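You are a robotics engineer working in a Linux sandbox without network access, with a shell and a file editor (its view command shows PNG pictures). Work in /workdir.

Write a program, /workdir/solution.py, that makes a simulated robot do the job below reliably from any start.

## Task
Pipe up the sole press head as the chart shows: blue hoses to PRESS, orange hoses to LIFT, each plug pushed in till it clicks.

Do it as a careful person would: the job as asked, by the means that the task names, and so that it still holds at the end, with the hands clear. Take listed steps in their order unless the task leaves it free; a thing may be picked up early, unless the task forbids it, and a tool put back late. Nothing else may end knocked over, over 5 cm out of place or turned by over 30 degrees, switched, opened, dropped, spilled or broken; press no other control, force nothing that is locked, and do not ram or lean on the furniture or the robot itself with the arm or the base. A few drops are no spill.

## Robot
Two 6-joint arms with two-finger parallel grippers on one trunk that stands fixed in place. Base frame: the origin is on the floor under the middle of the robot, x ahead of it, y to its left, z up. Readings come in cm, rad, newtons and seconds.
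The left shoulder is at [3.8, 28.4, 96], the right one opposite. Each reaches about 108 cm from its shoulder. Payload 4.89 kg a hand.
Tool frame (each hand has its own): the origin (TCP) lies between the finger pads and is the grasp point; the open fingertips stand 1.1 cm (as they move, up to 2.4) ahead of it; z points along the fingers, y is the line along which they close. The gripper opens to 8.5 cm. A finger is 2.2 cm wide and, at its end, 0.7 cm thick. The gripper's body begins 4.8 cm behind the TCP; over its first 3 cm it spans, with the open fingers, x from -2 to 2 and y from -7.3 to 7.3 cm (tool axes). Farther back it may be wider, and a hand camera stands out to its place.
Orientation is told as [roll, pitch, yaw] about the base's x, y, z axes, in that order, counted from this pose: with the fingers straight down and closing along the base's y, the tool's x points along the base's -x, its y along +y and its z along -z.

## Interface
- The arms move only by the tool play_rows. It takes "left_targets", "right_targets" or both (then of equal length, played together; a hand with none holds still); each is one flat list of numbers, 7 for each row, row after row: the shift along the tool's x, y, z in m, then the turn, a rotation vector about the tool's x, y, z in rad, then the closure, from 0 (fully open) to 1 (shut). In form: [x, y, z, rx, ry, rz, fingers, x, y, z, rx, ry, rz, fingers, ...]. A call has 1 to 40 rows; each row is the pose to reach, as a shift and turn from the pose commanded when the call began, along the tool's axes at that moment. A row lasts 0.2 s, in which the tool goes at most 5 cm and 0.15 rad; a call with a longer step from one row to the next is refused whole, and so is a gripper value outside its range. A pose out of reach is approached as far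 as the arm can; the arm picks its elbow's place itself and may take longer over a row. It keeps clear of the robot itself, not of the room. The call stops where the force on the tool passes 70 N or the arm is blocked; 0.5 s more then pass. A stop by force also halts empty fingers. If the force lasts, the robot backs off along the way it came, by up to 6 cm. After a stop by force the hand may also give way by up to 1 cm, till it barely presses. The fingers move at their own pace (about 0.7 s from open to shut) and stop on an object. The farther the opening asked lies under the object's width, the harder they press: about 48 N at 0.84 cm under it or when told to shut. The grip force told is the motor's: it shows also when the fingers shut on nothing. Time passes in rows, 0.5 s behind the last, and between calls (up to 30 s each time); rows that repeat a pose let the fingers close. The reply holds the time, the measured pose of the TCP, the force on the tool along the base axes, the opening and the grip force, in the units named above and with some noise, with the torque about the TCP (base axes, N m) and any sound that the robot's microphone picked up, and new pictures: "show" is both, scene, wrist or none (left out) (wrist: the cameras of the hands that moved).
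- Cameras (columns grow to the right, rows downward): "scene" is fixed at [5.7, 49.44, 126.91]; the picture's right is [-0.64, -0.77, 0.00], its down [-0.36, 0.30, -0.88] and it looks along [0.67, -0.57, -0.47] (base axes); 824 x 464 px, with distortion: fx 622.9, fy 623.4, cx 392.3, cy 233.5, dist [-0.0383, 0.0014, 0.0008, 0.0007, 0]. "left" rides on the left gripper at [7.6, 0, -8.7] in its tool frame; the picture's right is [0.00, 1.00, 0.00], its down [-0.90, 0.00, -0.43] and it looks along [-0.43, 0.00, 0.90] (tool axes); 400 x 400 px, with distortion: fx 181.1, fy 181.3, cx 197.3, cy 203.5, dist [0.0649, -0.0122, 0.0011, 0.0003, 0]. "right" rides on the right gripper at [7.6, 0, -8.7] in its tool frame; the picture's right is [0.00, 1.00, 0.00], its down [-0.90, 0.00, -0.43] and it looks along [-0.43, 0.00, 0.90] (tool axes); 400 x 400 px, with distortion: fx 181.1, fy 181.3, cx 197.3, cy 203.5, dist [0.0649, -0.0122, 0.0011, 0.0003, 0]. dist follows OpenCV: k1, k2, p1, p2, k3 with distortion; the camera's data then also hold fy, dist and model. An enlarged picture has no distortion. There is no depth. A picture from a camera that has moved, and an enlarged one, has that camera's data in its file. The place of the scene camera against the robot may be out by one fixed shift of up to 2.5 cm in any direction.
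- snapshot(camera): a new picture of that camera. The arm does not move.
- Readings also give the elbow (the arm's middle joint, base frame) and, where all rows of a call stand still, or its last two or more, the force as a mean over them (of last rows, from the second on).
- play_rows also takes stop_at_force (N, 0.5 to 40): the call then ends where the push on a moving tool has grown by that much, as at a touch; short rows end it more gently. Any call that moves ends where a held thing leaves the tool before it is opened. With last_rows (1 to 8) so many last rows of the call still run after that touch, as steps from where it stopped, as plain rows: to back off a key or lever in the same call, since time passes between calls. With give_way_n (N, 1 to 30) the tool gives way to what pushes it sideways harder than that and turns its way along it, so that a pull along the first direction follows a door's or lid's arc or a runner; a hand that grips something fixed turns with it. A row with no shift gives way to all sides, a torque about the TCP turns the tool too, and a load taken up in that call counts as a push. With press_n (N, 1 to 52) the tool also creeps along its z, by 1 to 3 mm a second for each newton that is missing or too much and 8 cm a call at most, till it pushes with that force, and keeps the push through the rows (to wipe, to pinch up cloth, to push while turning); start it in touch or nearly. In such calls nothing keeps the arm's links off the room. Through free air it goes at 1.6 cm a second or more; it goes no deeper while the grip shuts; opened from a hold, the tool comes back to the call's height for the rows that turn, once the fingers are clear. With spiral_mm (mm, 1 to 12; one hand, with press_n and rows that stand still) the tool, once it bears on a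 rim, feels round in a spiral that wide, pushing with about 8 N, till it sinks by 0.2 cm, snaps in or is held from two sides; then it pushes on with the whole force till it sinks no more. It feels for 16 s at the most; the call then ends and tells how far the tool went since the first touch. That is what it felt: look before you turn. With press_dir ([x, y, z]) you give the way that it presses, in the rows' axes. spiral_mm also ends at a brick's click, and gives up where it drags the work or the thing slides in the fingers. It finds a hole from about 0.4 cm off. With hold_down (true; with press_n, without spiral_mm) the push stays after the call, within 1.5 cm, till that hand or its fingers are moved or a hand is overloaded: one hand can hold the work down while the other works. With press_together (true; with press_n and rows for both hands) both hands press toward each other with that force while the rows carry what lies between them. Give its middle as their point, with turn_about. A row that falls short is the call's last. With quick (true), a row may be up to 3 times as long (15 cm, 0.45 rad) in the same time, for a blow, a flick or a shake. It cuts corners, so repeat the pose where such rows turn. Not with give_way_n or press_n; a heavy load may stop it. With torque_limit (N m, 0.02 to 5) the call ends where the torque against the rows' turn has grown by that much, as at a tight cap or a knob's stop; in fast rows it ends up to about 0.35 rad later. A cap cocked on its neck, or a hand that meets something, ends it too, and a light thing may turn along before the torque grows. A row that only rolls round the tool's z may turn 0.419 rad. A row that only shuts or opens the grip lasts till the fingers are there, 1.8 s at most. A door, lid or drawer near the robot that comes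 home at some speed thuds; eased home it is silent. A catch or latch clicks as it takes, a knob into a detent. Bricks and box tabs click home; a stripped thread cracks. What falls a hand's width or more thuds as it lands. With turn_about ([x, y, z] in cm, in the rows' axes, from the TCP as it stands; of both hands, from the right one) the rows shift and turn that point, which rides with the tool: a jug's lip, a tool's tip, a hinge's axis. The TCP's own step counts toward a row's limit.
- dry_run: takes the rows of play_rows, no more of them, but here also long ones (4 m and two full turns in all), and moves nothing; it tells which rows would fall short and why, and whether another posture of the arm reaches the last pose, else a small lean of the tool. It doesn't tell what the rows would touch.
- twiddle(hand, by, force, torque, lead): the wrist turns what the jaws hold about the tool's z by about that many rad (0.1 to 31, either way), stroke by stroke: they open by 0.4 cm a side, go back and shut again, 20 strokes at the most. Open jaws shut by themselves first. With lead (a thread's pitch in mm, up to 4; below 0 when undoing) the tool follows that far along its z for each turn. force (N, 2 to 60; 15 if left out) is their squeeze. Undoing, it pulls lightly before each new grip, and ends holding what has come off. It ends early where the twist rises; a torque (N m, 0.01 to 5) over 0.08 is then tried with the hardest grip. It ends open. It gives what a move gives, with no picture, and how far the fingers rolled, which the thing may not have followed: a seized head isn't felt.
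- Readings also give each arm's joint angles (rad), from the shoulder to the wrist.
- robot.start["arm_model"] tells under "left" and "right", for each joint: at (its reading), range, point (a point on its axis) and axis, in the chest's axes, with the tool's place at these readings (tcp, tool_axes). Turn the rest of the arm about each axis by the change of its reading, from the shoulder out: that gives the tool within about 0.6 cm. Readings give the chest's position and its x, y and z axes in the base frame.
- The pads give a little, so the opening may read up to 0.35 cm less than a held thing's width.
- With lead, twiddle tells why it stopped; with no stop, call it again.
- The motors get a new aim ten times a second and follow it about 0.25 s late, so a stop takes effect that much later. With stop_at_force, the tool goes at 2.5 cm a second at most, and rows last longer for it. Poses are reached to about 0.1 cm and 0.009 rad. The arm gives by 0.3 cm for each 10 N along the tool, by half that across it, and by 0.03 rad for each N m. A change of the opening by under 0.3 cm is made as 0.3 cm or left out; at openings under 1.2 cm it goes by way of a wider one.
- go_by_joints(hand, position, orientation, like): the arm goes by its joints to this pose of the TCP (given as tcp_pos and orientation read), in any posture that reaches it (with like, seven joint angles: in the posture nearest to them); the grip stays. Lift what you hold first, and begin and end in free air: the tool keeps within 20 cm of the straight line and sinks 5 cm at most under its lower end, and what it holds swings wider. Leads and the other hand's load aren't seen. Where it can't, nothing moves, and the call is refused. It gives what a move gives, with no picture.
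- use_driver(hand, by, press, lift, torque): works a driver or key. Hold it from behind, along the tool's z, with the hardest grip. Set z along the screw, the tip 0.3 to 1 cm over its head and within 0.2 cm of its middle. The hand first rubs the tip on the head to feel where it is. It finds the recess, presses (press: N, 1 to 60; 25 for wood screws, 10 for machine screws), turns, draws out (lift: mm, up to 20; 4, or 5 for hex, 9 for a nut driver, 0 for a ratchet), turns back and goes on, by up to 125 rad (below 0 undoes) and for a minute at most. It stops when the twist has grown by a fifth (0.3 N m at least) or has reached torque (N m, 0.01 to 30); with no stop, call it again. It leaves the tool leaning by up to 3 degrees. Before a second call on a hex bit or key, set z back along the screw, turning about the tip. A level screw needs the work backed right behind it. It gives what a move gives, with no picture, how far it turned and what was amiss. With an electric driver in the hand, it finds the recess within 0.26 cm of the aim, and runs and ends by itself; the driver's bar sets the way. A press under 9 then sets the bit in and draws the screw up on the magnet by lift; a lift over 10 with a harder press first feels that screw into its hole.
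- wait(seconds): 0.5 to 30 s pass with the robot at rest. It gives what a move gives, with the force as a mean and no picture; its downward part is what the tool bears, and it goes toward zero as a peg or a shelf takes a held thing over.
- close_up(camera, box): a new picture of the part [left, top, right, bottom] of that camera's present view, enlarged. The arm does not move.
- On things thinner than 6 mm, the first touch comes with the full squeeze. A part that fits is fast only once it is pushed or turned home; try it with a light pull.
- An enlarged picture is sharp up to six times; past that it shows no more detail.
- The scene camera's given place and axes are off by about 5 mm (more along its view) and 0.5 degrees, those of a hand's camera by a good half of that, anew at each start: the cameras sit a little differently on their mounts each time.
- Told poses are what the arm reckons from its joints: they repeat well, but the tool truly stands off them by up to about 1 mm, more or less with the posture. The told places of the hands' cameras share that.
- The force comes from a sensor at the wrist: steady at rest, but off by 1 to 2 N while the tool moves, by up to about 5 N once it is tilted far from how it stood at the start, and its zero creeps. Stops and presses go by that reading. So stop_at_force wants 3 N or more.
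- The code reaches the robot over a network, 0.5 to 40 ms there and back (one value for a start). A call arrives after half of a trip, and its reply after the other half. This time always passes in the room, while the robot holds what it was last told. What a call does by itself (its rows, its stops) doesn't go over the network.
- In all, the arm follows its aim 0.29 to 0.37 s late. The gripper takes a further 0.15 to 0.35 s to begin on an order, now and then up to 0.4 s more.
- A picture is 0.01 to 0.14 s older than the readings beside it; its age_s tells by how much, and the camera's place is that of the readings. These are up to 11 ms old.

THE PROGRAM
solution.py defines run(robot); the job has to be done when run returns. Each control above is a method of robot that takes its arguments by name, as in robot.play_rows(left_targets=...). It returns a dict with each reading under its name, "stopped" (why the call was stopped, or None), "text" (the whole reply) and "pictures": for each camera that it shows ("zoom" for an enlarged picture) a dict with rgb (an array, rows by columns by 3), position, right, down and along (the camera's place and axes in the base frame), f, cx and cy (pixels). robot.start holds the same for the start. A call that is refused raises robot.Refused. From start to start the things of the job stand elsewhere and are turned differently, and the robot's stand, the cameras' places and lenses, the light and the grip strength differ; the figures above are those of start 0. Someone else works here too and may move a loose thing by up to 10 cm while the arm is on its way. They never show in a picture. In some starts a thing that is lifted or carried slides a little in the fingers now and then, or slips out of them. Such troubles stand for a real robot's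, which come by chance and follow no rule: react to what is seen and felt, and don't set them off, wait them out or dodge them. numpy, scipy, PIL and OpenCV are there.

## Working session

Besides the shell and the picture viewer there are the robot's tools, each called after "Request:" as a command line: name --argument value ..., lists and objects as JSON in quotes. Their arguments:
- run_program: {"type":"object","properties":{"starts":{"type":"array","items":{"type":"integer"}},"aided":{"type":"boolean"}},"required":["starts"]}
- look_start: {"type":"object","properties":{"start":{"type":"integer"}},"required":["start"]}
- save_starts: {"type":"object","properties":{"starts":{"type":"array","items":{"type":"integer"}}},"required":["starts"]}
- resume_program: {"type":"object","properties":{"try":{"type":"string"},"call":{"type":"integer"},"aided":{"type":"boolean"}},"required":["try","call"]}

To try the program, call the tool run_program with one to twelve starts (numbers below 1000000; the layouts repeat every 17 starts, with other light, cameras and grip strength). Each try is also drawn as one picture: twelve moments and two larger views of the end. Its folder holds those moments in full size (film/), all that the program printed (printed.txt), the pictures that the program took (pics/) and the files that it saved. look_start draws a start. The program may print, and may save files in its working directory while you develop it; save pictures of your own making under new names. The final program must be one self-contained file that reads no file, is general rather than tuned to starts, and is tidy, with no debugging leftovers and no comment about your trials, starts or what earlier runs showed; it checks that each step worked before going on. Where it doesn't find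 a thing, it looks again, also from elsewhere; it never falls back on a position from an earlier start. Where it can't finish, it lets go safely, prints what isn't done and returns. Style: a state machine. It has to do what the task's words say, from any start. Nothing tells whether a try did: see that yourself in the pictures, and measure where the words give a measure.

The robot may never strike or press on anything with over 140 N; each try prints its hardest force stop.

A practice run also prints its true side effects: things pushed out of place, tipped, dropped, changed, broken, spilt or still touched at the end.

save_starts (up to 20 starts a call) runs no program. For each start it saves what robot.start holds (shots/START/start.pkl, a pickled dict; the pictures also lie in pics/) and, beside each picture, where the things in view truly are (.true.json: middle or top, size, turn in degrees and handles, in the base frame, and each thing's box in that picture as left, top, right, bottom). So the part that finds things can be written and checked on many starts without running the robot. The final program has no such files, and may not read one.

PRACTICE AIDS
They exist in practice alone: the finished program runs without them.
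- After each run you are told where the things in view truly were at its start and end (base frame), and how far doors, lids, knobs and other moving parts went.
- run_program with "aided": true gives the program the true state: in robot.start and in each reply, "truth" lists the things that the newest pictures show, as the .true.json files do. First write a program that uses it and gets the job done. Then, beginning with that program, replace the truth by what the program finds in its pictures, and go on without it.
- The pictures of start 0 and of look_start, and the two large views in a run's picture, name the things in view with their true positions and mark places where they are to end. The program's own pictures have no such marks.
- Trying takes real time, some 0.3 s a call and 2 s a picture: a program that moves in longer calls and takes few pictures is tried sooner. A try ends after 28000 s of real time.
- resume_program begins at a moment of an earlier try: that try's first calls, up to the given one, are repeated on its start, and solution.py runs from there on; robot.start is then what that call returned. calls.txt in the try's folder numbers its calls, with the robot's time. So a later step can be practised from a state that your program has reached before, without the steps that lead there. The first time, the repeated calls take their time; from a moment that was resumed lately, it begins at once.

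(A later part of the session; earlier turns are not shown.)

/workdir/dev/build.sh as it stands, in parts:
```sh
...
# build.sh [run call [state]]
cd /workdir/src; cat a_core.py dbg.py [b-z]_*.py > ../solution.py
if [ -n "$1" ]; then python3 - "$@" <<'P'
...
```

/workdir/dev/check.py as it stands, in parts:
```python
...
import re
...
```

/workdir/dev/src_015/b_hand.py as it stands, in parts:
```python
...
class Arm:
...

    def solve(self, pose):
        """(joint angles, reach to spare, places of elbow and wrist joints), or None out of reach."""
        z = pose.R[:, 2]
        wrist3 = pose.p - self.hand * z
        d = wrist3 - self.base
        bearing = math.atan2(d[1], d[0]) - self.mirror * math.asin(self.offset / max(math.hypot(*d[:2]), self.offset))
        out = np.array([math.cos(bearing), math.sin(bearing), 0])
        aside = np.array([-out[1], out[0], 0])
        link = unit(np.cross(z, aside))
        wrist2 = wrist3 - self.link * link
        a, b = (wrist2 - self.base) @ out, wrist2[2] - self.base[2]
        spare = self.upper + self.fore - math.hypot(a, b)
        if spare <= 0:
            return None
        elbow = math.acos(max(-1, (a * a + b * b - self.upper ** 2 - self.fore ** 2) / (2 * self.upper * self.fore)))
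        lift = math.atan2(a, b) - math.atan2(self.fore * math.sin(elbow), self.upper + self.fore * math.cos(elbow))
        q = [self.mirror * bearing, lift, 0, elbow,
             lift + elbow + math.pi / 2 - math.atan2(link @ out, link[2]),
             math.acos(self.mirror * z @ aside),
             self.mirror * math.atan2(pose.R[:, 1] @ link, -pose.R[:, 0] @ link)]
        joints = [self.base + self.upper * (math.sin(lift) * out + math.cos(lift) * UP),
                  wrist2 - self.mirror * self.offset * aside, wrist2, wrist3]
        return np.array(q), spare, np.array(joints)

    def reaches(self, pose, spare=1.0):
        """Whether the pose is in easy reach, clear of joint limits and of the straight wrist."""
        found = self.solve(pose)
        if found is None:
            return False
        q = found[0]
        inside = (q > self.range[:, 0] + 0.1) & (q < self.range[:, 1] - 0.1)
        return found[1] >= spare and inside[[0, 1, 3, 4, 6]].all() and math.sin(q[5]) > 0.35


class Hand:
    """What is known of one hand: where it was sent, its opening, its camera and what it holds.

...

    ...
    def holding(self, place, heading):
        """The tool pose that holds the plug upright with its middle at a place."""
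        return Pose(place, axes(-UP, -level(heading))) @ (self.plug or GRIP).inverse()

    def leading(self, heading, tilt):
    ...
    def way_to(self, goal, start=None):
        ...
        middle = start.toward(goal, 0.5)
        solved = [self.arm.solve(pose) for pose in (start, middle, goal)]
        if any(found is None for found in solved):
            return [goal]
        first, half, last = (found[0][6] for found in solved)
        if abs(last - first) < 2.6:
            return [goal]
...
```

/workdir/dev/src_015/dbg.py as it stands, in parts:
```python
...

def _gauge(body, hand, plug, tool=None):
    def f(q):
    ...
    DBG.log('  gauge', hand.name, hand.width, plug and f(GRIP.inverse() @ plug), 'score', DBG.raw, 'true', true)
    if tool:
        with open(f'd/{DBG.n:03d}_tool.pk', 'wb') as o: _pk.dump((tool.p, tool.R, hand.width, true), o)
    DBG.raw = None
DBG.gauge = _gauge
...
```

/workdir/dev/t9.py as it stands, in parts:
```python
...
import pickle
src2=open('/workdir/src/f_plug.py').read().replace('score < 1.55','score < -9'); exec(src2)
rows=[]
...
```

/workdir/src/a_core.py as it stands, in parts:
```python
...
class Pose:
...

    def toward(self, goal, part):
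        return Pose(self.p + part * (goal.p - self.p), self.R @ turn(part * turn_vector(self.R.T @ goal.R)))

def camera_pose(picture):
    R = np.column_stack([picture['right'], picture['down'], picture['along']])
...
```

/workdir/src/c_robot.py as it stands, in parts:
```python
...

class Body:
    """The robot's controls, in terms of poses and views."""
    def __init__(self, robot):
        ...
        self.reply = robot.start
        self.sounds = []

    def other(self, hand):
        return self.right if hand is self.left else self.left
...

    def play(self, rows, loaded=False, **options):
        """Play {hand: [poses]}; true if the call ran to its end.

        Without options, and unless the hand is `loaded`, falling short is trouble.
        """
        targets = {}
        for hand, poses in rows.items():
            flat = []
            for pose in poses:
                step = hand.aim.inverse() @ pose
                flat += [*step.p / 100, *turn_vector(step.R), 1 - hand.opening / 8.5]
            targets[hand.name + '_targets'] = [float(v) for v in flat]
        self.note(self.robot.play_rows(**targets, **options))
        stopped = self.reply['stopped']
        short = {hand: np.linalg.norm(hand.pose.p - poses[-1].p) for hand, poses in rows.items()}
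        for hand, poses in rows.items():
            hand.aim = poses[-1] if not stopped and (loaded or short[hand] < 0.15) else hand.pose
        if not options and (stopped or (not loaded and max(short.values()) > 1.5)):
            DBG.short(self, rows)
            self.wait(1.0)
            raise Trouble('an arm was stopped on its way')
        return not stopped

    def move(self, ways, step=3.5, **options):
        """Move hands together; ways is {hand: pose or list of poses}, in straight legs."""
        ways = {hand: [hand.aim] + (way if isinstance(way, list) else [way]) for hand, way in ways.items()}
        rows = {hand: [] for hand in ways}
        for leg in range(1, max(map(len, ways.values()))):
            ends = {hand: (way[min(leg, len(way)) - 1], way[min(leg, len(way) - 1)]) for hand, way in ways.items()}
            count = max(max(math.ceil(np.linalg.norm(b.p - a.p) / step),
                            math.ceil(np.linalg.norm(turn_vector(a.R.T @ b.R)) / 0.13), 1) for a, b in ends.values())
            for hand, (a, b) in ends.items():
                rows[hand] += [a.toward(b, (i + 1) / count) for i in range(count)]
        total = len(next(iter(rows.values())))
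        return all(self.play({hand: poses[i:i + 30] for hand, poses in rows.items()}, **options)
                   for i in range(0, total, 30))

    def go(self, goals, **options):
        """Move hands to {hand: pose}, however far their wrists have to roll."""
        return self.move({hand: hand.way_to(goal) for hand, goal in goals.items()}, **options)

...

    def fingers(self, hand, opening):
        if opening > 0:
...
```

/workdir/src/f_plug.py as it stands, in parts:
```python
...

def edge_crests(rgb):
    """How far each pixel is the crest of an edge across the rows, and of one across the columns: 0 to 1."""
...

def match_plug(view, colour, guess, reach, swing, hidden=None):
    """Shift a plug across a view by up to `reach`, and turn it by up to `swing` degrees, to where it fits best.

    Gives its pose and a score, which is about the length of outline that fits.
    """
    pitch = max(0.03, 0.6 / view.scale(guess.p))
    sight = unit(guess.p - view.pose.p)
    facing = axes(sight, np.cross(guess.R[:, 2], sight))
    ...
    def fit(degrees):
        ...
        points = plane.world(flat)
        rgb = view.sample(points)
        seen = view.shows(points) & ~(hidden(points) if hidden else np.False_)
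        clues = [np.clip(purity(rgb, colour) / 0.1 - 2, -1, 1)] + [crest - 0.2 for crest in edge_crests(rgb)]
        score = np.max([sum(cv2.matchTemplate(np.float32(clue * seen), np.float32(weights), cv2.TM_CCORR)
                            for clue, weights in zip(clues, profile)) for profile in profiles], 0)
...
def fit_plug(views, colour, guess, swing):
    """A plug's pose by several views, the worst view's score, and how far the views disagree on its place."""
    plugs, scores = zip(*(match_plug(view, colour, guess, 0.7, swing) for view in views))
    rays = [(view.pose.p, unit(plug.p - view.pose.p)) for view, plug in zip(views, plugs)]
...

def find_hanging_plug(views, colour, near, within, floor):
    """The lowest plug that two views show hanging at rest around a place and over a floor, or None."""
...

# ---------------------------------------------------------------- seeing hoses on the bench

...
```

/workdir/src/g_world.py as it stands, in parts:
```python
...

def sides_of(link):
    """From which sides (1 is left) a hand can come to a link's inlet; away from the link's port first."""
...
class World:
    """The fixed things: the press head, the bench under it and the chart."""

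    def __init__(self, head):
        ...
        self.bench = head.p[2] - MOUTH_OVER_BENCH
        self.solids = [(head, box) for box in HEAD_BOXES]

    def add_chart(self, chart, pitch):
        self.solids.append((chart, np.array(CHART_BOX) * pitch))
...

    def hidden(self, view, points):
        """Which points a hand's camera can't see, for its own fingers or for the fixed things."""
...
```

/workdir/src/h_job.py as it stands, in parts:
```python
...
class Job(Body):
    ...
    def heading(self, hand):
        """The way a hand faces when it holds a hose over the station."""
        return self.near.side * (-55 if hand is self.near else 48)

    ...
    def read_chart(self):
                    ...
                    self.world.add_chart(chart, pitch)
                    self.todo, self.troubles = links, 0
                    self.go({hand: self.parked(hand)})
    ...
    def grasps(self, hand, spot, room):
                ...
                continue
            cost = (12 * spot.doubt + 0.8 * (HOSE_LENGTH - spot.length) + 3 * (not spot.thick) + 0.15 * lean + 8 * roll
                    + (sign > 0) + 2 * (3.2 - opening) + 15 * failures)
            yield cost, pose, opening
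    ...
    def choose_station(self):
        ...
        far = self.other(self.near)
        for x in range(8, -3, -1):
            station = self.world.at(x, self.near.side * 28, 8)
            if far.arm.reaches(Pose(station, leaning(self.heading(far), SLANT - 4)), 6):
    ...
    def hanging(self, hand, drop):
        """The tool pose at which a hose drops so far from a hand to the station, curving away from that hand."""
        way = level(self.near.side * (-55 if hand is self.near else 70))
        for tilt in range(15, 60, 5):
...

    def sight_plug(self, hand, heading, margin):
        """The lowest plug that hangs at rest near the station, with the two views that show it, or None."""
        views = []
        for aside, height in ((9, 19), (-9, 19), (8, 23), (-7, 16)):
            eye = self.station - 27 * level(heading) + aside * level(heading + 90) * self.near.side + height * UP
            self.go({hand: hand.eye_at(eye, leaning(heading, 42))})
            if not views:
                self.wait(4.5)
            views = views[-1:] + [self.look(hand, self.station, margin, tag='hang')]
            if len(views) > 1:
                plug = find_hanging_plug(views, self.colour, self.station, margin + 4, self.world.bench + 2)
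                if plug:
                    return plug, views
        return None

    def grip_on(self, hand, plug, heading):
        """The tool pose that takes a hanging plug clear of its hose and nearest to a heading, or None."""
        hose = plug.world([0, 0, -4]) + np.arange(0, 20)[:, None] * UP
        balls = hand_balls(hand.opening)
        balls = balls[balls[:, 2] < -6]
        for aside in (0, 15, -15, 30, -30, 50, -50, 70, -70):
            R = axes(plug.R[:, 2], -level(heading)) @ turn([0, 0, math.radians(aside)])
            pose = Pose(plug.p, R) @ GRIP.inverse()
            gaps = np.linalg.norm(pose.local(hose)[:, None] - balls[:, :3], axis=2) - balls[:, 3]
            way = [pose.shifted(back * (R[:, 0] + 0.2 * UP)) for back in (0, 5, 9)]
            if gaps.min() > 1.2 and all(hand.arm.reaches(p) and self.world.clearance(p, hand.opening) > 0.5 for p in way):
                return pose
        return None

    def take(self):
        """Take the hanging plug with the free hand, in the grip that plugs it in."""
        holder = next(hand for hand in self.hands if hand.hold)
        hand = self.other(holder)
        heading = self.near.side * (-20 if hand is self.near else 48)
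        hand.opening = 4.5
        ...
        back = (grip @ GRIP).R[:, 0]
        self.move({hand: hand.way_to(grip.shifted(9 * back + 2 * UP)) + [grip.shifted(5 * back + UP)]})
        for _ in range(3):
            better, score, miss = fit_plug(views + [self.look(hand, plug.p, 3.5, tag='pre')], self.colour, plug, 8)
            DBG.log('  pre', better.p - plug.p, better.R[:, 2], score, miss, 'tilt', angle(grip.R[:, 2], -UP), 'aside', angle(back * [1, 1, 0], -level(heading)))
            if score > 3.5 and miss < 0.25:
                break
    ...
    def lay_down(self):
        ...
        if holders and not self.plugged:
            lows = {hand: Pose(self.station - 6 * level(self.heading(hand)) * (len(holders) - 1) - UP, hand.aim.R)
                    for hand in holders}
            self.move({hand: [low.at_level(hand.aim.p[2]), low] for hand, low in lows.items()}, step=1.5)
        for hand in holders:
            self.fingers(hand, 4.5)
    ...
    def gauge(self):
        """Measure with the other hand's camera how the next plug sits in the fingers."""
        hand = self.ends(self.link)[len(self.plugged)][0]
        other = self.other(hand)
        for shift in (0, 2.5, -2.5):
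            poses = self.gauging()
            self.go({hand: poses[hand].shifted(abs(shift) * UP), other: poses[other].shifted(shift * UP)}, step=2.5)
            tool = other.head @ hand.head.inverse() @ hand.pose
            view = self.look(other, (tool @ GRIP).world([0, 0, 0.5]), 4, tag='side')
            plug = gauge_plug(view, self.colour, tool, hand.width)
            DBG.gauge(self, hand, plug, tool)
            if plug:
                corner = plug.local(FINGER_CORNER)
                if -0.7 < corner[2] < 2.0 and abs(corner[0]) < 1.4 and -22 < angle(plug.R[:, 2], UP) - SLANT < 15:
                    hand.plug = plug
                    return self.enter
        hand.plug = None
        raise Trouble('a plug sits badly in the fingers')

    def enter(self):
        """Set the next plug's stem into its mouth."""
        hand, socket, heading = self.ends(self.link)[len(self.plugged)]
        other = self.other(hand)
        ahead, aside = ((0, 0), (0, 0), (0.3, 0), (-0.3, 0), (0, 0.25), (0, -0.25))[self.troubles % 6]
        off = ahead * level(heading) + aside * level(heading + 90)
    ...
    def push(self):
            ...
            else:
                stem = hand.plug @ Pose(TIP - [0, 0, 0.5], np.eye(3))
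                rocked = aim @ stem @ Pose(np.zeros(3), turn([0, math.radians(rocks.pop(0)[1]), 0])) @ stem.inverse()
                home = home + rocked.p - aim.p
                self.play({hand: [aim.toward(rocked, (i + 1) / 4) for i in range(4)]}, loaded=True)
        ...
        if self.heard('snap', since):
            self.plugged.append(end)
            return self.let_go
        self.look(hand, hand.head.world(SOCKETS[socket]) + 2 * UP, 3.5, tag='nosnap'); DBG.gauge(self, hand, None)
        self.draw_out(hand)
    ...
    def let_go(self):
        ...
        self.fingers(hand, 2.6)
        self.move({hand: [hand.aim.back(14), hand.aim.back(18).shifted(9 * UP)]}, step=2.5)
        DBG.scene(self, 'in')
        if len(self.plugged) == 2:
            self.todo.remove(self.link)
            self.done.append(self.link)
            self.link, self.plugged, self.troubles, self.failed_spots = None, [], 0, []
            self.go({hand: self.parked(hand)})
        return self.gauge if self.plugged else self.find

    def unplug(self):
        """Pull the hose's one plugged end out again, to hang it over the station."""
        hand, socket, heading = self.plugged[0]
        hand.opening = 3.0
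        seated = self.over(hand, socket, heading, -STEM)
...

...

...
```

```bash
cd /workdir; cp -r src dev/src_016; cd src; cat > /tmp/e1.py <<'E'
exec(open('/tmp/ed.py').read())
# ---- arm
between('b_hand.py','    def solve(self, pose):','class Hand:','''    def solve(self, pose):
        """The joint angles for a pose, and the reach that is left to spare there."""
        z = pose.R[:, 2]
        d = pose.p - self.hand * z - self.base
        bearing = math.atan2(d[1], d[0]) - self.mirror * math.asin(self.offset / max(math.hypot(*d[:2]), self.offset))
        out = np.array([math.cos(bearing), math.sin(bearing), 0])
        aside = np.array([-out[1], out[0], 0])
        link = unit(np.cross(z, aside))
        wrist = d - self.link * link
        a, b = wrist @ out, wrist[2]
        elbow = math.acos(np.clip((a * a + b * b - self.upper ** 2 - self.fore ** 2) / (2 * self.upper * self.fore), -1, 1))
        lift = math.atan2(a, b) - math.atan2(self.fore * math.sin(elbow), self.upper + self.fore * math.cos(elbow))
        q = [self.mirror * bearing, lift, 0, elbow,
             lift + elbow + math.pi / 2 - math.atan2(link @ out, link[2]),
             math.acos(self.mirror * z @ aside),
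             self.mirror * math.atan2(pose.R[:, 1] @ link, -pose.R[:, 0] @ link)]
        return np.array(q), self.upper + self.fore - math.hypot(a, b)

    def reaches(self, pose, spare=1.3):
        """Whether the pose is in easy reach, clear of joint limits and of the straight wrist."""
        q, left = self.solve(pose)
        inside = (q > self.range[:, 0] + 0.1) & (q < self.range[:, 1] - 0.1)
        return left >= spare and inside[[0, 1, 3, 4, 6]].all() and math.sin(q[5]) > 0.35

    def within_reach(self, pose):
        """The pose, drawn toward the shoulder if it lies too far out."""
        for _ in range(3):
            lack = max(0.0, 1.0 - self.solve(pose)[1])
            pose = pose.shifted(lack * unit(self.base - pose.back(self.hand).p))
        return pose


''')
sub('b_hand.py','''        solved = [self.arm.solve(pose) for pose in (start, middle, goal)]
        if any(found is None for found in solved):
            return [goal]
        first, half, last = (found[0][6] for found in solved)
''','''        first, half, last = (self.arm.solve(pose)[0][6] for pose in (start, middle, goal))
''')
sub('b_hand.py','''        return Pose(place, axes(-UP, -level(heading))) @ (self.plug or GRIP).inverse()
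''','''        return upright(place, heading) @ (self.plug or GRIP).inverse()
''')
sub('a_core.py','''def camera_pose(picture):''','''def upright(place, heading):
    """The pose of a plug that points down, for a hand that faces a heading."""
    return Pose(place, axes(-UP, -level(heading)))


def camera_pose(picture):''')
# ---- body
between('c_robot.py','    def play(self, rows','    def fingers(','''    def play(self, rows, loaded=False, **options):
        """Play {hand: [poses]}; true if the call ran to its end.  A `loaded` hand keeps its aim though pushed off it."""
        targets = {}
        for hand, poses in rows.items():
            flat = []
            for pose in poses:
                step = hand.aim.inverse() @ pose
                flat += [*step.p / 100, *turn_vector(step.R), 1 - hand.opening / 8.5]
            targets[hand.name + '_targets'] = [float(v) for v in flat]
        self.note(self.robot.play_rows(**targets, **options))
        stopped = self.reply['stopped']
        short = {hand: np.linalg.norm(hand.pose.p - poses[-1].p) for hand, poses in rows.items()}
        for hand, poses in rows.items():
            hand.aim = poses[-1] if not stopped and (loaded or short[hand] < 0.15) else hand.pose
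        return not stopped and (loaded or max(short.values()) < 1.5)

    def rows(self, ways, step):
        """{hand: [poses]} that take hands together along {hand: pose or list of poses}, in straight legs."""
        ways = {hand: [hand.aim] + (way if isinstance(way, list) else [way]) for hand, way in ways.items()}
        rows = {hand: [] for hand in ways}
        for leg in range(1, max(map(len, ways.values()))):
            ends = {hand: (way[min(leg, len(way)) - 1], way[min(leg, len(way) - 1)]) for hand, way in ways.items()}
            count = max(max(math.ceil(np.linalg.norm(b.p - a.p) / step),
                            math.ceil(np.linalg.norm(turn_vector(a.R.T @ b.R)) / 0.13), 1) for a, b in ends.values())
            for hand, (a, b) in ends.items():
                rows[hand] += [hand.arm.within_reach(a.toward(b, (i + 1) / count)) for i in range(count)]
        return rows

    def among_hoses(self, hand, pose):
        return self.world is not None and self.world.may_snag(pose, hand.opening)

    def move(self, ways, step=3.0, wary=False, force=10):
        """Move hands together along their ways.

        Among the hoses that are in, or all along if `wary`, they go slowly.  If they meet a force there, they go
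        back the way they came.  That is trouble, as is any other stop.
        """
        rows = self.rows(ways, step)
        slow = [wary or any(map(self.among_hoses, rows, poses)) for poses in zip(*rows.values())]
        for (feeling, _), part in itertools.groupby(range(len(slow)), lambda i: (slow[i], i // 36)):
            part = list(part)
            played = {hand: [hand.aim] + [poses[i] for i in part] for hand, poses in rows.items()}
            options = {'stop_at_force': force} if feeling else {}
            if self.play({hand: poses[1:] for hand, poses in played.items()}, **options):
                continue
            DBG.short(self, played)
            if feeling and self.reply['stopped']:
                last = np.argmin([sum(hand.pose.apart(pose) for hand, pose in zip(played, poses))
                                  for poses in zip(*played.values())])
                back = self.rows({hand: poses[max(last - 1, 0)::-1] for hand, poses in played.items()}, step + 1)
                self.play({hand: poses[:40] for hand, poses in back.items()})
                raise Snag('a hand was caught on its way')
            self.wait(1.0)
            raise Trouble('an arm was stopped on its way')

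    def go(self, goals, **options):
        """Move hands to {hand: pose}, however far their wrists have to roll."""
        self.move({hand: hand.way_to(goal) for hand, goal in goals.items()}, **options)

    def touch(self, hand, goal, step, force):
        """Move a hand toward a goal till it meets a force."""
        self.play(self.rows({hand: goal}, step), stop_at_force=force)

''')
sub('c_robot.py','''class Body:''','''class Snag(Trouble):
    """A hand that felt its way met something."""


class Body:''')
sub('c_robot.py','''        self.sounds = []
''','''        self.sounds = []
        self.world = None
''')
sub('a_core.py','''    def toward(self, goal, part):''','''    def apart(self, other):
        """How far two poses differ, for a point at a hand's length."""
        return np.linalg.norm(self.p - other.p) + 15 * np.linalg.norm(turn_vector(self.R.T @ other.R))

    def toward(self, goal, part):''')
# ---- world
sub('g_world.py','''def sides_of(link):''','''def arch(link):
    """Points along the arch that a link's hose makes, in the head's frame."""
    port, inlet = (np.array(SOCKETS[socket]) for socket in link)
    t = np.linspace(0, math.pi, 21)[1:-1, None]
    return port + (inlet - port) * (1 - np.cos(t)) / 2 + (17.2 - 0.22 * np.linalg.norm(inlet - port)) * np.sin(t) ** 0.6 * UP


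def sides_of(link):''')
sub('g_world.py','''    """The fixed things: the press head, the bench under it and the chart."""''','''    """The fixed things: the press head, the bench under it, the chart, and the links whose hoses are in."""''')
sub('g_world.py','''        self.solids = [(head, box) for box in HEAD_BOXES]
''','''        self.solids = [(head, box) for box in HEAD_BOXES]
        self.links = set()
''')
open('g_world.py','a').write('''
    def hose_gap(self, pose, opening):
        """The gap between a hand and the arches, which may lean the more the higher they are."""
        balls = hand_balls(opening)
        points = self.head.local(pose.world(balls[:, :3]))
        return min((np.min(np.linalg.norm(points[:, None] - line, axis=2) - balls[:, 3:] - 0.4 - 0.17 * line[:, 2])
                    for line in map(arch, self.links)), default=math.inf)

    def may_snag(self, pose, opening):
        """Whether a hand is where a hose that is in could be stretched to."""
        balls = hand_balls(opening)
        points = self.head.local(pose.world(balls[:, :3])) - 4 * UP
        return any(np.min(sum(np.linalg.norm(points - SOCKETS[socket], axis=1) for socket in link) - balls[:, 3]) < HOSE_LENGTH - 3
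                   for link in self.links)
''')
# ---- plug
sub('f_plug.py','''def match_plug(view, colour, guess, reach, swing, hidden=None):
    """Shift a plug across a view by up to `reach`, and turn it by up to `swing` degrees, to where it fits best.

    Gives its pose and a score, which is about the length of outline that fits.
    """
    pitch = max(0.03, 0.6 / view.scale(guess.p))
    sight = unit(guess.p - view.pose.p)''','''def match_plug(views, colour, guess, reach, swing, hidden=None):
    """Shift a plug across the line of sight by up to `reach`, and turn it by up to `swing` degrees, till it fits.

    The views see it from the same place; only what most of them show counts.  Gives its pose and a score, which is
    about the length of outline that fits.
    """
    pitch = max(0.03, 0.6 / views[0].scale(guess.p))
    sight = unit(guess.p - views[0].pose.p)''')
sub('f_plug.py','''        rgb = view.sample(points)
        seen = view.shows(points) & ~(hidden(points) if hidden else np.False_)
        clues = [np.clip(purity(rgb, colour) / 0.1 - 2, -1, 1)] + [crest - 0.2 for crest in edge_crests(rgb)]
''','''        seen = views[0].shows(points) & ~(hidden(points) if hidden else np.False_)
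        clues = np.median([plug_clues(view.sample(points), colour) for view in views], 0)
''')
between('f_plug.py','def edge_crests(rgb):','def match_plug','''def plug_clues(rgb, colour):
    """How far each pixel has a plug's colour, is the crest of an edge across the rows, and of one across the columns."""
    smooth = cv2.GaussianBlur(rgb, (0, 0), 1.0)
    slopes = [np.linalg.norm(np.gradient(smooth, axis=axis), axis=-1) for axis in (0, 1)]
    highest = cv2.dilate(np.hypot(*slopes), disc(7))
    return [np.clip(purity(rgb, colour) / 0.1 - 2, -1, 1)] + [(slope / (highest + 1.5)) ** 2 - 0.2 for slope in slopes]


''')
sub('f_plug.py','match_plug(view, colour, guess, 0.7, swing)','match_plug([view], colour, guess, 0.7, swing)')
between('f_plug.py','def find_hanging_plug','# ---------------------------------------------------------------- seeing hoses','''def find_hanging_plug(views, colour, near, possible):
    """The lowest plug that two views show hanging at rest, in a place that is `possible`, or None."""
    found = []
    for pair in itertools.product(*(plug_blobs(view, colour, near) for view in views)):
        middle, miss = crossing([(view.pose.p, view.ray(pixel)) for view, pixel in zip(views, pair)])
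        if miss > 0.4 or not possible(middle):
            continue
        plug = Pose(middle, TOOL_ZERO)
        for swing in (64, 12, 4):
            plug, score, miss = fit_plug(views, colour, plug, swing)
        DBG.log('  candidate', plug.p - near, plug.R[:, 2], score, miss)
        if score > 2.0 and miss < 0.04 * score and angle(plug.R[:, 2], -UP) < (70 if score > 4.5 else 50):
            found.append((plug, score))
    plain = [plug for plug, score in found if score > 0.6 * max(score for _, score in found)]
    return min(plain, key=lambda plug: plug.p[2], default=None)


def gauge_plug(views, colour, opening):
    """Where a held plug sits, by what shows of it past the finger, or None.

    The views are from the side; they and the result are in the tool frame of the hand that holds the plug.
    """
    eye = views[0].pose.p
    low, high = np.sort(np.sign(eye[1]) * (opening / 2 + np.array([-0.05, 0.8])))
    finger = ((-FINGER_CORNER[0] - 0.12, low, -8), (FINGER_CORNER[0] + 0.12, high, FINGER_CORNER[2] + 0.12))
    plug, score = match_plug(views, colour, GRIP, 1.6, 28, lambda points: behind_box(eye, 2 * points - eye, finger))
    DBG.raw = score
    if score < 0.6:
        return None
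    rays = plug.world([[0, 0, HALF_BODY], TIP]) - eye
    shoulder, tip = eye - rays * eye[1] / rays[:, 1:2]
    return Pose(shoulder - HALF_BODY * unit(tip - shoulder), axes(tip - shoulder, GRIP.R[:, 0]))


''')
E
python3 /tmp/e1.py; grep -n "self.feel\|stop_at_force\|loaded=True\|self.done" h_job.py
```

```text
15:        self.done = []
143:        if len(self.done) >= DBG.limit: return None
182:        self.move({hand: self.grasp.back(-0.6)}, step=0.3, stop_at_force=4)
225:            self.feel(hand, hand.aim.back(max(self.world.head.p[2] + 15 - hand.aim.p[2], 1)), 12)
231:            self.feel(hand, way.pop(), 12)
341:        side = min(sides_of(link), key=lambda side: sum(in_way(made, inlet, side) for made in self.done))
419:        self.move({hand: self.over(hand, socket, heading, -1.0).shifted(off)}, step=0.2, stop_at_force=6)
437:            self.play({hand: [start.shifted(rise * UP)]}, loaded=True)
458:                self.play({hand: [aim.shifted(-0.45 * UP)]}, loaded=True)
463:                self.play({hand: [aim.toward(rocked, (i + 1) / 4) for i in range(4)]}, loaded=True)
465:        self.move({hand: hand.pose}, loaded=True)
475:        self.feel(hand, self.over(hand, socket, heading, depth), 8)
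490:            self.done.append(self.link)
525:        loose = [link for link in self.done if any(socket in bare for socket in link)]
529:        self.done.remove(self.link)
562:                self.feel(hand, hand.aim.at_level(self.world.head.p[2] + 16).shifted(-4 * hand.aim.R[:, 2] * [1, 1, 0]), 12)
568:        if not self.todo and not self.done:
594:        if not self.todo and not self.done:
```

```bash
cd /workdir/src; cat > /tmp/e2.py <<'E'
exec(open('/tmp/ed.py').read())
J='h_job.py'
sub('c_robot.py',"self.play({hand: poses[:40] for hand, poses in back.items()})","self.play({hand: poses[:40] for hand, poses in back.items()}, stop_at_force=35)")
sub('a_core.py','''    def apart(self, other):''','''    def swung(self, pivot, vector):
        """The pose turned about a point by a rotation vector."""
        return Pose(pivot + turn(vector) @ (self.p - pivot), turn(vector) @ self.R)

    def apart(self, other):''')
sub('g_world.py','''    def hidden(self, view, points):''','''    def in_the_open(self, point):
        """Whether a point is well clear of the bench and of the fixed things."""
        return point[2] > self.bench + 2 and all(box_distance(solid.local(point), box) > 1.5 for solid, box in self.solids)

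    def hidden(self, view, points):''')
sub(J,'''        self.world = None
        self.todo = []          # links (port, (cylinder, use)) that are still to be made
        self.done = []
''','''        self.chart = []         # the links (port, (cylinder, use)) that the chart shows
        self.todo = []          # those that are still to be made
''')
sub(J,"self.todo, self.troubles = links, 0","self.chart, self.todo, self.troubles = links, list(links), 0")
sub(J,"if len(self.done) >= DBG.limit: return None","if 6 - len(self.todo) >= DBG.limit: return None")
sub(J,"(-55 if hand is self.near else 48)","(-55 if hand is self.near else 36)")
sub(J,"(-55 if hand is self.near else 70)","(-55 if hand is self.near else 58)")
sub(J,"(-20 if hand is self.near else 48)","(-20 if hand is self.near else 36)")
sub(J,'''            cost = (12 * spot.doubt + 0.8 * (HOSE_LENGTH - spot.length) + 3 * (not spot.thick) + 0.15 * lean + 8 * roll
                    + (sign > 0) + 2 * (3.2 - opening) + 15 * failures)''','''            brushing = max(0, *(-self.world.hose_gap(pose.back(back), opening) for back in (0, 4, 8)))
            cost = (12 * spot.doubt + 0.8 * (HOSE_LENGTH - spot.length) + 3 * (not spot.thick) + 0.15 * lean + 8 * roll
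                    + (sign > 0) + 2 * (3.2 - opening) + 4 * brushing + 15 * failures)''')
sub(J,"self.move({hand: self.grasp.back(-0.6)}, step=0.3, stop_at_force=4)","self.touch(hand, self.grasp.back(-0.6), 0.3, 4)")
sub(J,"self.world.at(x, self.near.side * 28, 8)","self.world.at(x, self.near.side * 29, 8)")
sub(J,'''            self.feel(hand, hand.aim.back(max(self.world.head.p[2] + 15 - hand.aim.p[2], 1)), 12)''','''            self.leave([hand], 22, 10)''')
sub(J,"            self.feel(hand, way.pop(), 12)","            self.move({hand: way.pop()}, wary=True)")
between(J,'    def sight_plug(','    def take(self):','''    def sight_plug(self, hand, heading, margin):
        """The lowest plug that hangs at rest near the station, with two views that show it, or None."""
        def possible(place):
            return np.linalg.norm(place - self.station) < margin + 4 and self.world.in_the_open(place)

        views = []
        for aside, height in ((-9, 20), (9, 20), (0, 29), (0, 12)):
            eye = self.station - 27 * level(heading) + aside * level(heading + 90) * self.near.side + height * UP
            self.go({hand: hand.eye_at(eye, leaning(heading, 42))})
            if not views:
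                self.wait(4.5 if self.other(hand).plug else 7.0)
            view = self.look(hand, self.station, margin, tag='hang')
            for earlier in views[::-1]:
                plug = find_hanging_plug([earlier, view], self.colour, self.station, possible)
                if plug:
                    return plug, [earlier, view]
            views.append(view)
        return None

    def grip_on(self, hand, plug, heading):
        """The tool pose that takes a hanging plug clear of all hoses and nearest to a heading, or None."""
        hose = plug.world([0, 0, -4]) + np.arange(0, 20)[:, None] * UP
        balls = hand_balls(hand.opening)
        balls = balls[balls[:, 2] < -6]
        for aside in (0, 15, -15, 30, -30, 50, -50, 70, -70):
            pose = Pose(plug.p, axes(plug.R[:, 2], -level(heading)) @ turn([0, 0, math.radians(aside)])) @ GRIP.inverse()
            gaps = np.linalg.norm(pose.local(hose)[:, None] - balls[:, :3], axis=2) - balls[:, 3]
            if gaps.min() > 1.2 and all(hand.arm.reaches(p) and self.world.clearance(p, hand.opening) > 0.5
                                        and self.world.hose_gap(p, hand.opening) > 0 for p in (pose, pose.back(6))):
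                return pose
        return None

''')
sub(J,"        self.move({hand: hand.way_to(grip.shifted(9 * back + 2 * UP)) + [grip.shifted(5 * back + UP)]})\n","        self.go({hand: grip.back(6)})\n")
sub(J,"            if score > 3.5 and miss < 0.25:","            if score > 1.8 and miss < 0.2:")
sub(J,'''            lows = {hand: Pose(self.station - 6 * level(self.heading(hand)) * (len(holders) - 1) - UP, hand.aim.R)
                    for hand in holders}
            self.move({hand: [low.at_level(hand.aim.p[2]), low] for hand, low in lows.items()}, step=1.5)''','''            lows = {hand: Pose(self.station - 6 * level(self.heading(hand)) * (len(holders) - 1) - UP,
                               hand.leading(self.heading(hand), 40)) for hand in holders}
            self.go({hand: low.at_level(hand.aim.p[2]) for hand, low in lows.items()})
            self.move(lows, step=1.5)''')
sub(J,'''for made in self.done))
        outer = self.left if side > 0 else self.right
        return [(outer, inlet, -90 * outer.side), (self.other(outer), port, 10 * outer.side)]''','''for made in self.world.links - {link}))
        outer = self.left if side > 0 else self.right
        for heading in -side * np.arange(90, 45, -10):
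            if outer.arm.reaches(upright(self.world.head.world(SOCKETS[inlet]), heading) @ GRIP.inverse(), 3):
                break
        return [(outer, inlet, heading), (self.other(outer), port, 10 * side)]''')
between(J,'''        for shift in (0, 2.5, -2.5):''','''    def enter(self):''','''        poses = self.gauging()
        pivot = (poses[hand] @ hand.plug).p
        views = []
        for degrees in (9, 0, -9):
            self.go({each: pose.swung(pivot, math.radians(degrees) * other.side * UP) for each, pose in poses.items()}, step=2.5)
            tool = other.head @ hand.head.inverse() @ hand.pose
            views.append(self.look(other, (tool @ GRIP).world([0, 0, 0.5]), 4, tag='side'))
            views[-1].pose = tool.inverse() @ views[-1].pose
            DBG.tool(tool)
        hand.plug = gauge_plug(views, self.colour, hand.width)
        DBG.gauge(self, hand, hand.plug)
        if hand.plug:
            corner = hand.plug.local(FINGER_CORNER)
            if -0.7 < corner[2] < 2.0 and abs(corner[0]) < 1.4 and -22 < angle(hand.plug.R[:, 2], UP) - SLANT < 15:
                return self.enter
        hand.plug = None
        raise Trouble('a plug sits badly in the fingers')

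''')
sub(J,'''"""Measure with the other hand's camera how the next plug sits in the fingers."""''','''"""Measure with the other hand's camera, against three backgrounds, how the next plug sits in the fingers."""''')
sub(J,"self.move({hand: self.over(hand, socket, heading, -1.0).shifted(off)}, step=0.2, stop_at_force=6)","self.touch(hand, self.over(hand, socket, heading, -1.0).shifted(off), 0.2, 6)")
sub(J,'''                stem = hand.plug @ Pose(TIP - [0, 0, 0.5], np.eye(3))
                rocked = aim @ stem @ Pose(np.zeros(3), turn([0, math.radians(rocks.pop(0)[1]), 0])) @ stem.inverse()
''','''                rocked = aim.swung((aim @ hand.plug).world(TIP - [0, 0, 0.5]), math.radians(rocks.pop(0)[1]) * aim.R[:, 1])
''')
sub(J,"        self.move({hand: hand.pose}, loaded=True)\n","        self.play({hand: [hand.pose]}, loaded=True)\n")
sub(J,"            self.plugged.append(end)\n","            self.plugged.append(end)\n            self.world.links.add(self.link)\n")
sub(J,"self.feel(hand, self.over(hand, socket, heading, depth), 8)","self.move({hand: self.over(hand, socket, heading, depth)}, wary=True)")
between(J,'''        self.move({hand: [hand.aim.back(14), hand.aim.back(18).shifted(9 * UP)]}, step=2.5)''','''    def unplug(self):''','''        if len(self.plugged) == 2:
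            self.todo.remove(self.link)
            self.link, self.plugged, self.troubles, self.failed_spots = None, [], 0, []
        self.move({hand: hand.aim.back(4)})
        self.leave([hand], 30, 11)
        DBG.scene(self, 'in')
        if self.plugged:
            return self.gauge
        self.go({hand: self.parked(hand)})
        return self.find

''')
sub(J,'''        self.plugged, self.span = [], HOSE_LENGTH
''','''        self.world.links.discard(self.link)
        self.plugged, self.span = [], HOSE_LENGTH
''')
sub(J,"loose = [link for link in self.done if any(socket in bare for socket in link)]","loose = [link for link in self.chart if link not in self.todo and any(socket in bare for socket in link)]")
sub(J,"        self.done.remove(self.link)\n","")
sub(J,'''        self.repairs += 1
''','''        if not self.plugged:
            self.world.links.discard(self.link)
        self.repairs += 1
''')
between(J,'    def withdraw(self, hand):','    def sort_out(self):','''    def leave(self, hands, height, distance):
        """Bring hands up to a height over the bench, setting out in the first direction in which they catch no hose."""
        lowest = min((hand.aim for hand in hands), key=lambda pose: pose.p[2])
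        rise = self.world.bench + height - lowest.p[2]
        x, y, z = lowest.R.T
        out = unit((lowest.p - self.world.at(9, 0, 0)) * [1, 1, 0])
        for force, way in itertools.product((10, 40), (-z, out + 0.3 * UP, UP, UP - x, UP + y - z, UP - y - z)):
            first = np.clip(rise, 4, distance) * unit(way)
            second = first + max(rise - first[2], 0) * UP
            with contextlib.suppress(Snag):
                self.move({hand: [hand.aim.shifted(first), hand.aim.shifted(second)] for hand in hands}, 2.5, force=force)
                return
        raise Trouble('a hand cannot get free of the hoses')

    def clear_hands(self):
        """Take empty hands away, and lift the ones that hold the hose out of the head."""
        for hand in self.hands:
            hand.aim = hand.pose
        for hand in self.hands:
            if self.world and not hand.hold and np.linalg.norm(hand.aim.p - self.parked(hand).p) > 2:
                hand.opening = max(hand.opening, 2.6)
                self.leave([hand], 30, 14)
                self.go({hand: self.parked(hand)})
        holders = [hand for hand in self.hands if hand.hold]
        if any(hand.aim.p[2] < self.world.bench + 20 and (self.world.over_head(hand.aim.p) or self.among_hoses(hand, hand.aim))
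               for hand in holders):
            self.leave(holders, 22, 4 if self.plugged else 8)

''')
sub(J,"        if not self.todo and not self.done:","        if not self.chart:",2)
sub('dbg.py','''def _gauge(body, hand, plug, tool=None):''','''def _tool(tool):
    with open(f'd/{DBG.n:03d}_tool.pk', 'wb') as o: _pk.dump((tool.p, tool.R), o)
DBG.tool = _tool
def _gauge(body, hand, plug):''')
sub('dbg.py','''    if tool:
        with open(f'd/{DBG.n:03d}_tool.pk', 'wb') as o: _pk.dump((tool.p, tool.R, hand.width, true), o)
''','')
E
python3 /tmp/e2.py; cd ..; dev/build.sh; python3 dev/check.py; grep -n "self.done\|feel(" src/*.py
cd dev; cat > t3.py <<'E'
from t1 import *
j=job('015_start2')
LINKS=[(1,('A','PRESS')),(2,('B','PRESS')),(3,('A','LIFT')),(4,('C','PRESS')),(5,('B','LIFT')),(6,('C','LIFT'))]
for h in j.hands: h.hold='upright'
for hx in (68.5,73.5):
  for hy in (-10,-5,0,5,10):
    H=Pose([hx,hy,80.1],np.eye(3)); j.world=World(H); print('--',hx,hy)
    for h in j.hands: h.head=H; h.plug=GRIP; h.opening=0
    for link in LINKS:
        j.link=link
        for pl in ([],[1]):
            j.plugged=pl
            g=j.gauging(); hand=j.ends(link)[len(pl)][0]; piv=(g[hand]@GRIP).p
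            for h,p in g.items():
                for dg in (-9,9):
                    q=p.swung(piv,np.radians(dg)*UP)
                    if not h.arm.reaches(q): print('gauge',link,pl,h.name,dg,h.arm.solve(q))
        for h,so,he in j.ends(link):
            sp=[h.arm.solve(j.over(h,so,he,ht))[1] for ht in (-1.4,10)]
            if abs(he) not in (10,90) or min(sp)<3 or not h.arm.reaches(j.over(h,so,he,10)): print('seat',link,h.name,he,np.array(sp))
    j.world.links=set(LINKS)
    for j.near in j.hands:
        j.station=j.choose_station(); print('station',j.near.name,H.local(j.station))
        for hand in j.hands:
            heading=j.near.side*(-20 if hand is j.near else 36); hand.opening=4.5
            for aside, height in ((-9, 20), (9, 20), (0, 29), (0, 12)):
                eye = j.station - 27 * level(heading) + aside * level(heading + 90) * j.near.side + height * UP
                p=hand.eye_at(eye, leaning(heading, 42))
                if not hand.arm.reaches(p) or j.world.hose_gap(p,4.5)<1: print('sight',hand.name,j.near.name,aside,height,hand.arm.solve(p),j.world.hose_gap(p,4.5))
            o=[]
            for d in ([0,0,0],[0,0,-3],[0,0,7],[0,-3*j.near.side,0],[3,-3*j.near.side,0],[3,3*j.near.side,0]):
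              g=j.grip_on(hand,Pose(j.station+d,TOOL_ZERO),heading)
              o.append('none' if not g else '%d/%.1f'%(angle((g@GRIP).R[:,0],-level(heading)),min(j.world.hose_gap(p,4.5) for p in (g,g.back(6)))))
            if hand is not j.near or any(x[0]!='0' for x in o): print('  grip',hand.name,o, 'hang',[(round(angle(j.hanging(hand,d).R[:,2],-UP)),round(hand.arm.solve(j.hanging(hand,d))[1],1)) for d in (27,)])
E
python3 t3.py
```

```text
-- 68.5 -10
station left [ 8.  29.   1.9]
sight right left -9 20 (array([ 0.39,  0.47,  0.  ,  1.68,  2.87,  1.41, -0.18]), np.float64(27.114122483119168)) -0.2526187657072776
  grip right ['0/3.2', '0/3.0', '0/4.1', '0/0.2', '0/0.0', '0/4.6'] hang [(15, np.float64(4.4))]
station right [ -2.  -29.    1.9]
  grip left ['0/8.0', '0/8.0', '0/9.0', '0/5.4', '0/4.1', '14/7.0'] hang [(30, np.float64(3.3))]
-- 68.5 -5
station left [ 8.  29.   1.9]
sight right left -9 20 (array([ 0.46,  0.54,  0.  ,  1.58,  2.84,  1.46, -0.12]), np.float64(24.144956960356275)) -0.2526187657072776
  grip right ['0/3.2', '0/3.0', '0/4.1', '0/0.2', '0/0.0', '0/4.6'] hang [(20, np.float64(3.6))]
station right [  0.  -29.    1.9]
  grip left ['0/7.1', '0/6.8', '0/8.2', '0/4.5', '0/3.1', '0/8.2'] hang [(25, np.float64(4.0))]
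-- 68.5 0
station left [ 6.  29.   1.9]
sight right left -9 20 (array([ 0.55,  0.58,  0.  ,  1.52,  2.83,  1.52, -0.06]), np.float64(22.3925019105448)) 0.7560877265240857
  grip right ['0/3.5', '0/3.9', '0/4.7', '0/0.6', '0/0.2', '0/5.6'] hang [(25, np.float64(3.8))]
station right [  6.  -29.    1.9]
  grip left ['0/4.4', '0/4.2', '0/6.2', '0/1.7', '0/0.7', '0/6.5'] hang [(25, np.float64(3.8))]
-- 68.5 5
station left [ 0.  29.   1.9]
  grip right ['0/6.1', '0/6.1', '0/6.6', '0/3.8', '0/2.0', '0/7.2'] hang [(25, np.float64(4.0))]
station right [  8.  -29.    1.9]
  grip left ['0/3.8', '0/3.9', '0/5.8', '0/1.0', '0/0.3', '0/6.3'] hang [(20, np.float64(3.6))]
-- 68.5 10
station left [-2.  29.   1.9]
  grip right ['0/7.4', '0/7.4', '0/7.6', '0/5.0', '0/3.3', '14/5.9'] hang [(30, np.float64(3.3))]
station right [  8.  -29.    1.9]
  grip left ['0/3.8', '0/3.9', '0/5.8', '0/1.0', '0/0.3', '0/6.3'] hang [(15, np.float64(4.4))]
-- 73.5 -10
seat (3, ('A', 'LIFT')) left -90.0 [4.45 2.81]
seat (5, ('B', 'LIFT')) left -70.0 [4.68 3.56]
station left [ 8.  29.   1.9]
sight right left -9 20 (array([ 0.36,  0.56,  0.  ,  1.54,  2.82,  1.39, -0.2 ]), np.float64(23.050786256641153)) -0.2526187657072776
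  grip right ['0/3.2', '0/3.0', '0/4.1', '0/0.2', '0/0.0', '0/4.6'] hang [(20, np.float64(3.0))]
station right [ -2.  -29.    1.9]
  grip left ['0/8.0', '0/8.0', '0/9.0', '0/5.4', '0/4.1', 'none'] hang [(40, np.float64(4.0))]
-- 73.5 -5
seat (5, ('B', 'LIFT')) left -80.0 [4.78 3.44]
station left [ 6.  29.   1.9]
sight right left -9 20 (array([ 0.44,  0.59,  0.  ,  1.5 ,  2.81,  1.45, -0.14]), np.float64(21.824480197771862)) 0.7560877265240857
  grip right ['0/3.5', '0/3.9', '0/4.7', '0/0.6', '0/0.2', '0/5.6'] hang [(25, np.float64(3.7))]
station right [ -2.  -29.    1.9]
  grip left ['0/8.0', '0/8.0', '0/9.0', '0/5.4', '0/4.1', '0/9.2'] hang [(30, np.float64(4.2))]
-- 73.5 0
seat (5, ('B', 'LIFT')) left -90.0 [3.9  2.29]
station left [ 1.  29.   1.9]
  grip right ['0/5.5', '0/5.5', '0/6.3', '0/3.3', '0/1.4', '0/6.9'] hang [(25, np.float64(3.8))]
station right [  1.  -29.    1.9]
  grip left ['0/6.6', '0/6.2', '0/7.7', '0/4.1', '0/2.7', '0/7.9'] hang [(25, np.float64(3.8))]
-- 73.5 5
station left [-2.  29.   1.9]
  grip right ['0/7.4', '0/7.4', '0/7.6', '0/5.0', '0/3.3', '0/8.1'] hang [(30, np.float64(4.2))]
station right [  6.  -29.    1.9]
  grip left ['0/4.4', '0/4.2', '0/6.2', '0/1.7', '0/0.7', '0/6.5'] hang [(25, np.float64(3.7))]
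-- 73.5 10
seat (6, ('C', 'LIFT')) right 90.0 [4.44 2.8 ]
station left [-2.  29.   1.9]
  grip right ['0/7.4', '0/7.4', '0/7.6', '0/5.0', '0/3.3', 'none'] hang [(40, np.float64(4.0))]
station right [  8.  -29.    1.9]
  grip left ['0/3.8', '0/3.9', '0/5.8', '0/1.0', '0/0.3', '0/6.3'] hang [(20, np.float64(3.0))]
```

```bash
cd /workdir/dev; sed -i 's/for x in range(8, -3, -1):/for x in range(6, -3, -1):/' ../src/h_job.py; cat > t13.py <<'E'
from t1 import *
for run,pats in (('016_start9',['07[89]','13[34]','14[67]','08[67]']),('016_start1',['03[01]','11[78]','11[89]','12[23]','13[45]']),('016_start11',['04[67]','04[78]','04[89]'])):
    j=job(run); j.world.links=set()
    for pat in pats:
        V=LD(f'{run}/d/{pat}_hang*')
        if len(V)<2: print(pat,'-'); continue
        near=crossing([(v.pose.p,v.ray(np.array(v.rgb.shape[1::-1])/2)) for v in V])[0]
        p=find_hanging_plug(V,V[0].d['colour'],near,lambda q:np.linalg.norm(q-near)<17 and j.world.in_the_open(q))
        hand=[h for h in j.hands if h.name==V[0].hand][0]; hand.opening=4.5
        j.near=j.left if near[1]>j.world.head.p[1] else j.right
        heading=j.near.side*(-20 if hand is j.near else 36)
        g=p and j.grip_on(hand,p,heading)
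        print(run,pat,p and (p.p-near,round(angle(p.R[:,2],-UP))),g and round(angle(g.R[:,2],-UP)))
for v in LD('016_start12/d/0[24]*_side_*'):
    p,R,w,true=pickle.load(open(f'/workdir/runs/016_start12/d/{v.name[:3]}_tool.pk','rb')); v.pose=Pose(p,R).inverse()@v.pose
    q=GRIP.inverse()@gauge_plug([v],v.d['colour'],w); print(q.world([0,0,.7])-[0,0,.7],true,DBG.raw)
E
python3 t13.py; ./build.sh; python3 check.py
```

```text
016_start9 07[89] (array([-3.83,  0.12, -0.43]), 23) 63
016_start9 13[34] (array([-1.25,  0.03,  0.78]), 39) 76
016_start9 14[67] (array([-1.07, -0.4 , -0.17]), 40) 78
016_start9 08[67] None None
016_start1 03[01] (array([-2.47, -1.52, -0.46]), 20) 59
016_start1 11[78] None None
016_start1 11[89] None None
016_start1 12[23] None None
016_start1 13[45] None None
04[67] -
016_start11 04[78] (array([-2.8 , -1.14, -1.78]), 17) 54
016_start11 04[89] (array([-2.69, -0.88, -1.92]), 17) 55
[0.11 0.   0.04] (array([ 0.06,  0.04, -0.03]), 1, 0.21291018123530925) 2.8286088
[ 0.2  -0.   -0.23] (array([ 0.14,  0.05, -0.02]), 1, 0.5178556325279616) 1.7729695
[ 0.    0.   -0.03] (array([0.05, 0.06, 0.1 ]), 1, 0.08518783345152077) 2.7885687
[-0.09 -0.   -0.15] (array([-0.01, -0.04, -0.15]), 0, 0.24660378679248746) 1.828032
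```

```bash
cd /workdir/dev; python3 mont.py m 4 0.8 ../runs/016_start1/d/11[789]_hang*.jpg ../runs/016_start1/d/12[0-4]_hang*.jpg; python3 - <<'E'
from t1 import *
j=job('016_start1')
for v in LD('016_start1/d/11[789]_hang*')+LD('016_start1/d/12[0-4]_hang*'):
    print(v.name,j.world.head.local(v.pose.p),[(j.world.head.local(x['centre']),x.get('tilt')) for x in v.d['truth'] if 'plug' in x['name'] and x['centre'][1]>15])
E
```

```text
117_hang_l [-14.63  45.94  21.29] [(array([ 8.33, 24.48, -5.26]), 90), (array([ 5.72, 22.89, -5.16]), 90), (array([12.43, 24.26,  1.14]), 23), (array([ 6.02, 21.49, 26.54]), 18)]
118_hang_l [-20.83  29.08  21.29] [(array([ 8.33, 24.48, -5.26]), 90), (array([ 5.72, 22.89, -5.16]), 90), (array([12.43, 24.26,  1.14]), 23), (array([ 6.02, 21.49, 26.64]), 18)]
119_hang_l [-14.98  45.01  25.24] [(array([ 8.33, 24.48, -5.26]), 90), (array([ 5.72, 22.89, -5.16]), 90), (array([12.43, 24.26,  1.14]), 23), (array([ 6.02, 21.49, 26.64]), 18)]
120_hang_l [-20.16  30.87  18.32] [(array([ 8.33, 24.48, -5.26]), 90), (array([ 5.72, 22.89, -5.16]), 90), (array([12.43, 24.26,  1.14]), 23), (array([ 6.02, 21.49, 26.64]), 18)]
121_hang_l [-14.56  45.98  21.3 ] [(array([ 8.33, 24.48, -5.26]), 90), (array([ 5.72, 22.89, -5.16]), 90), (array([12.43, 24.26,  1.14]), 23), (array([ 6.02, 21.49, 26.54]), 18)]
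122_hang_l [-20.81  29.06  21.3 ] [(array([ 8.33, 24.48, -5.26]), 90), (array([ 5.72, 22.89, -5.16]), 90), (array([12.43, 24.26,  1.14]), 23), (array([ 6.02, 21.49, 26.54]), 18)]
123_hang_l [-14.93  45.05  25.34] [(array([ 8.33, 24.48, -5.26]), 90), (array([ 5.72, 22.89, -5.16]), 90), (array([12.43, 24.26,  1.14]), 23), (array([ 6.02, 21.49, 26.54]), 18)]
124_hang_l [-20.13  30.98  18.31] [(array([ 8.33, 24.48, -5.26]), 90), (array([ 5.72, 22.89, -5.16]), 90), (array([12.43, 24.26,  1.14]), 23), (array([ 6.02, 21.49, 26.64]), 18)]
```

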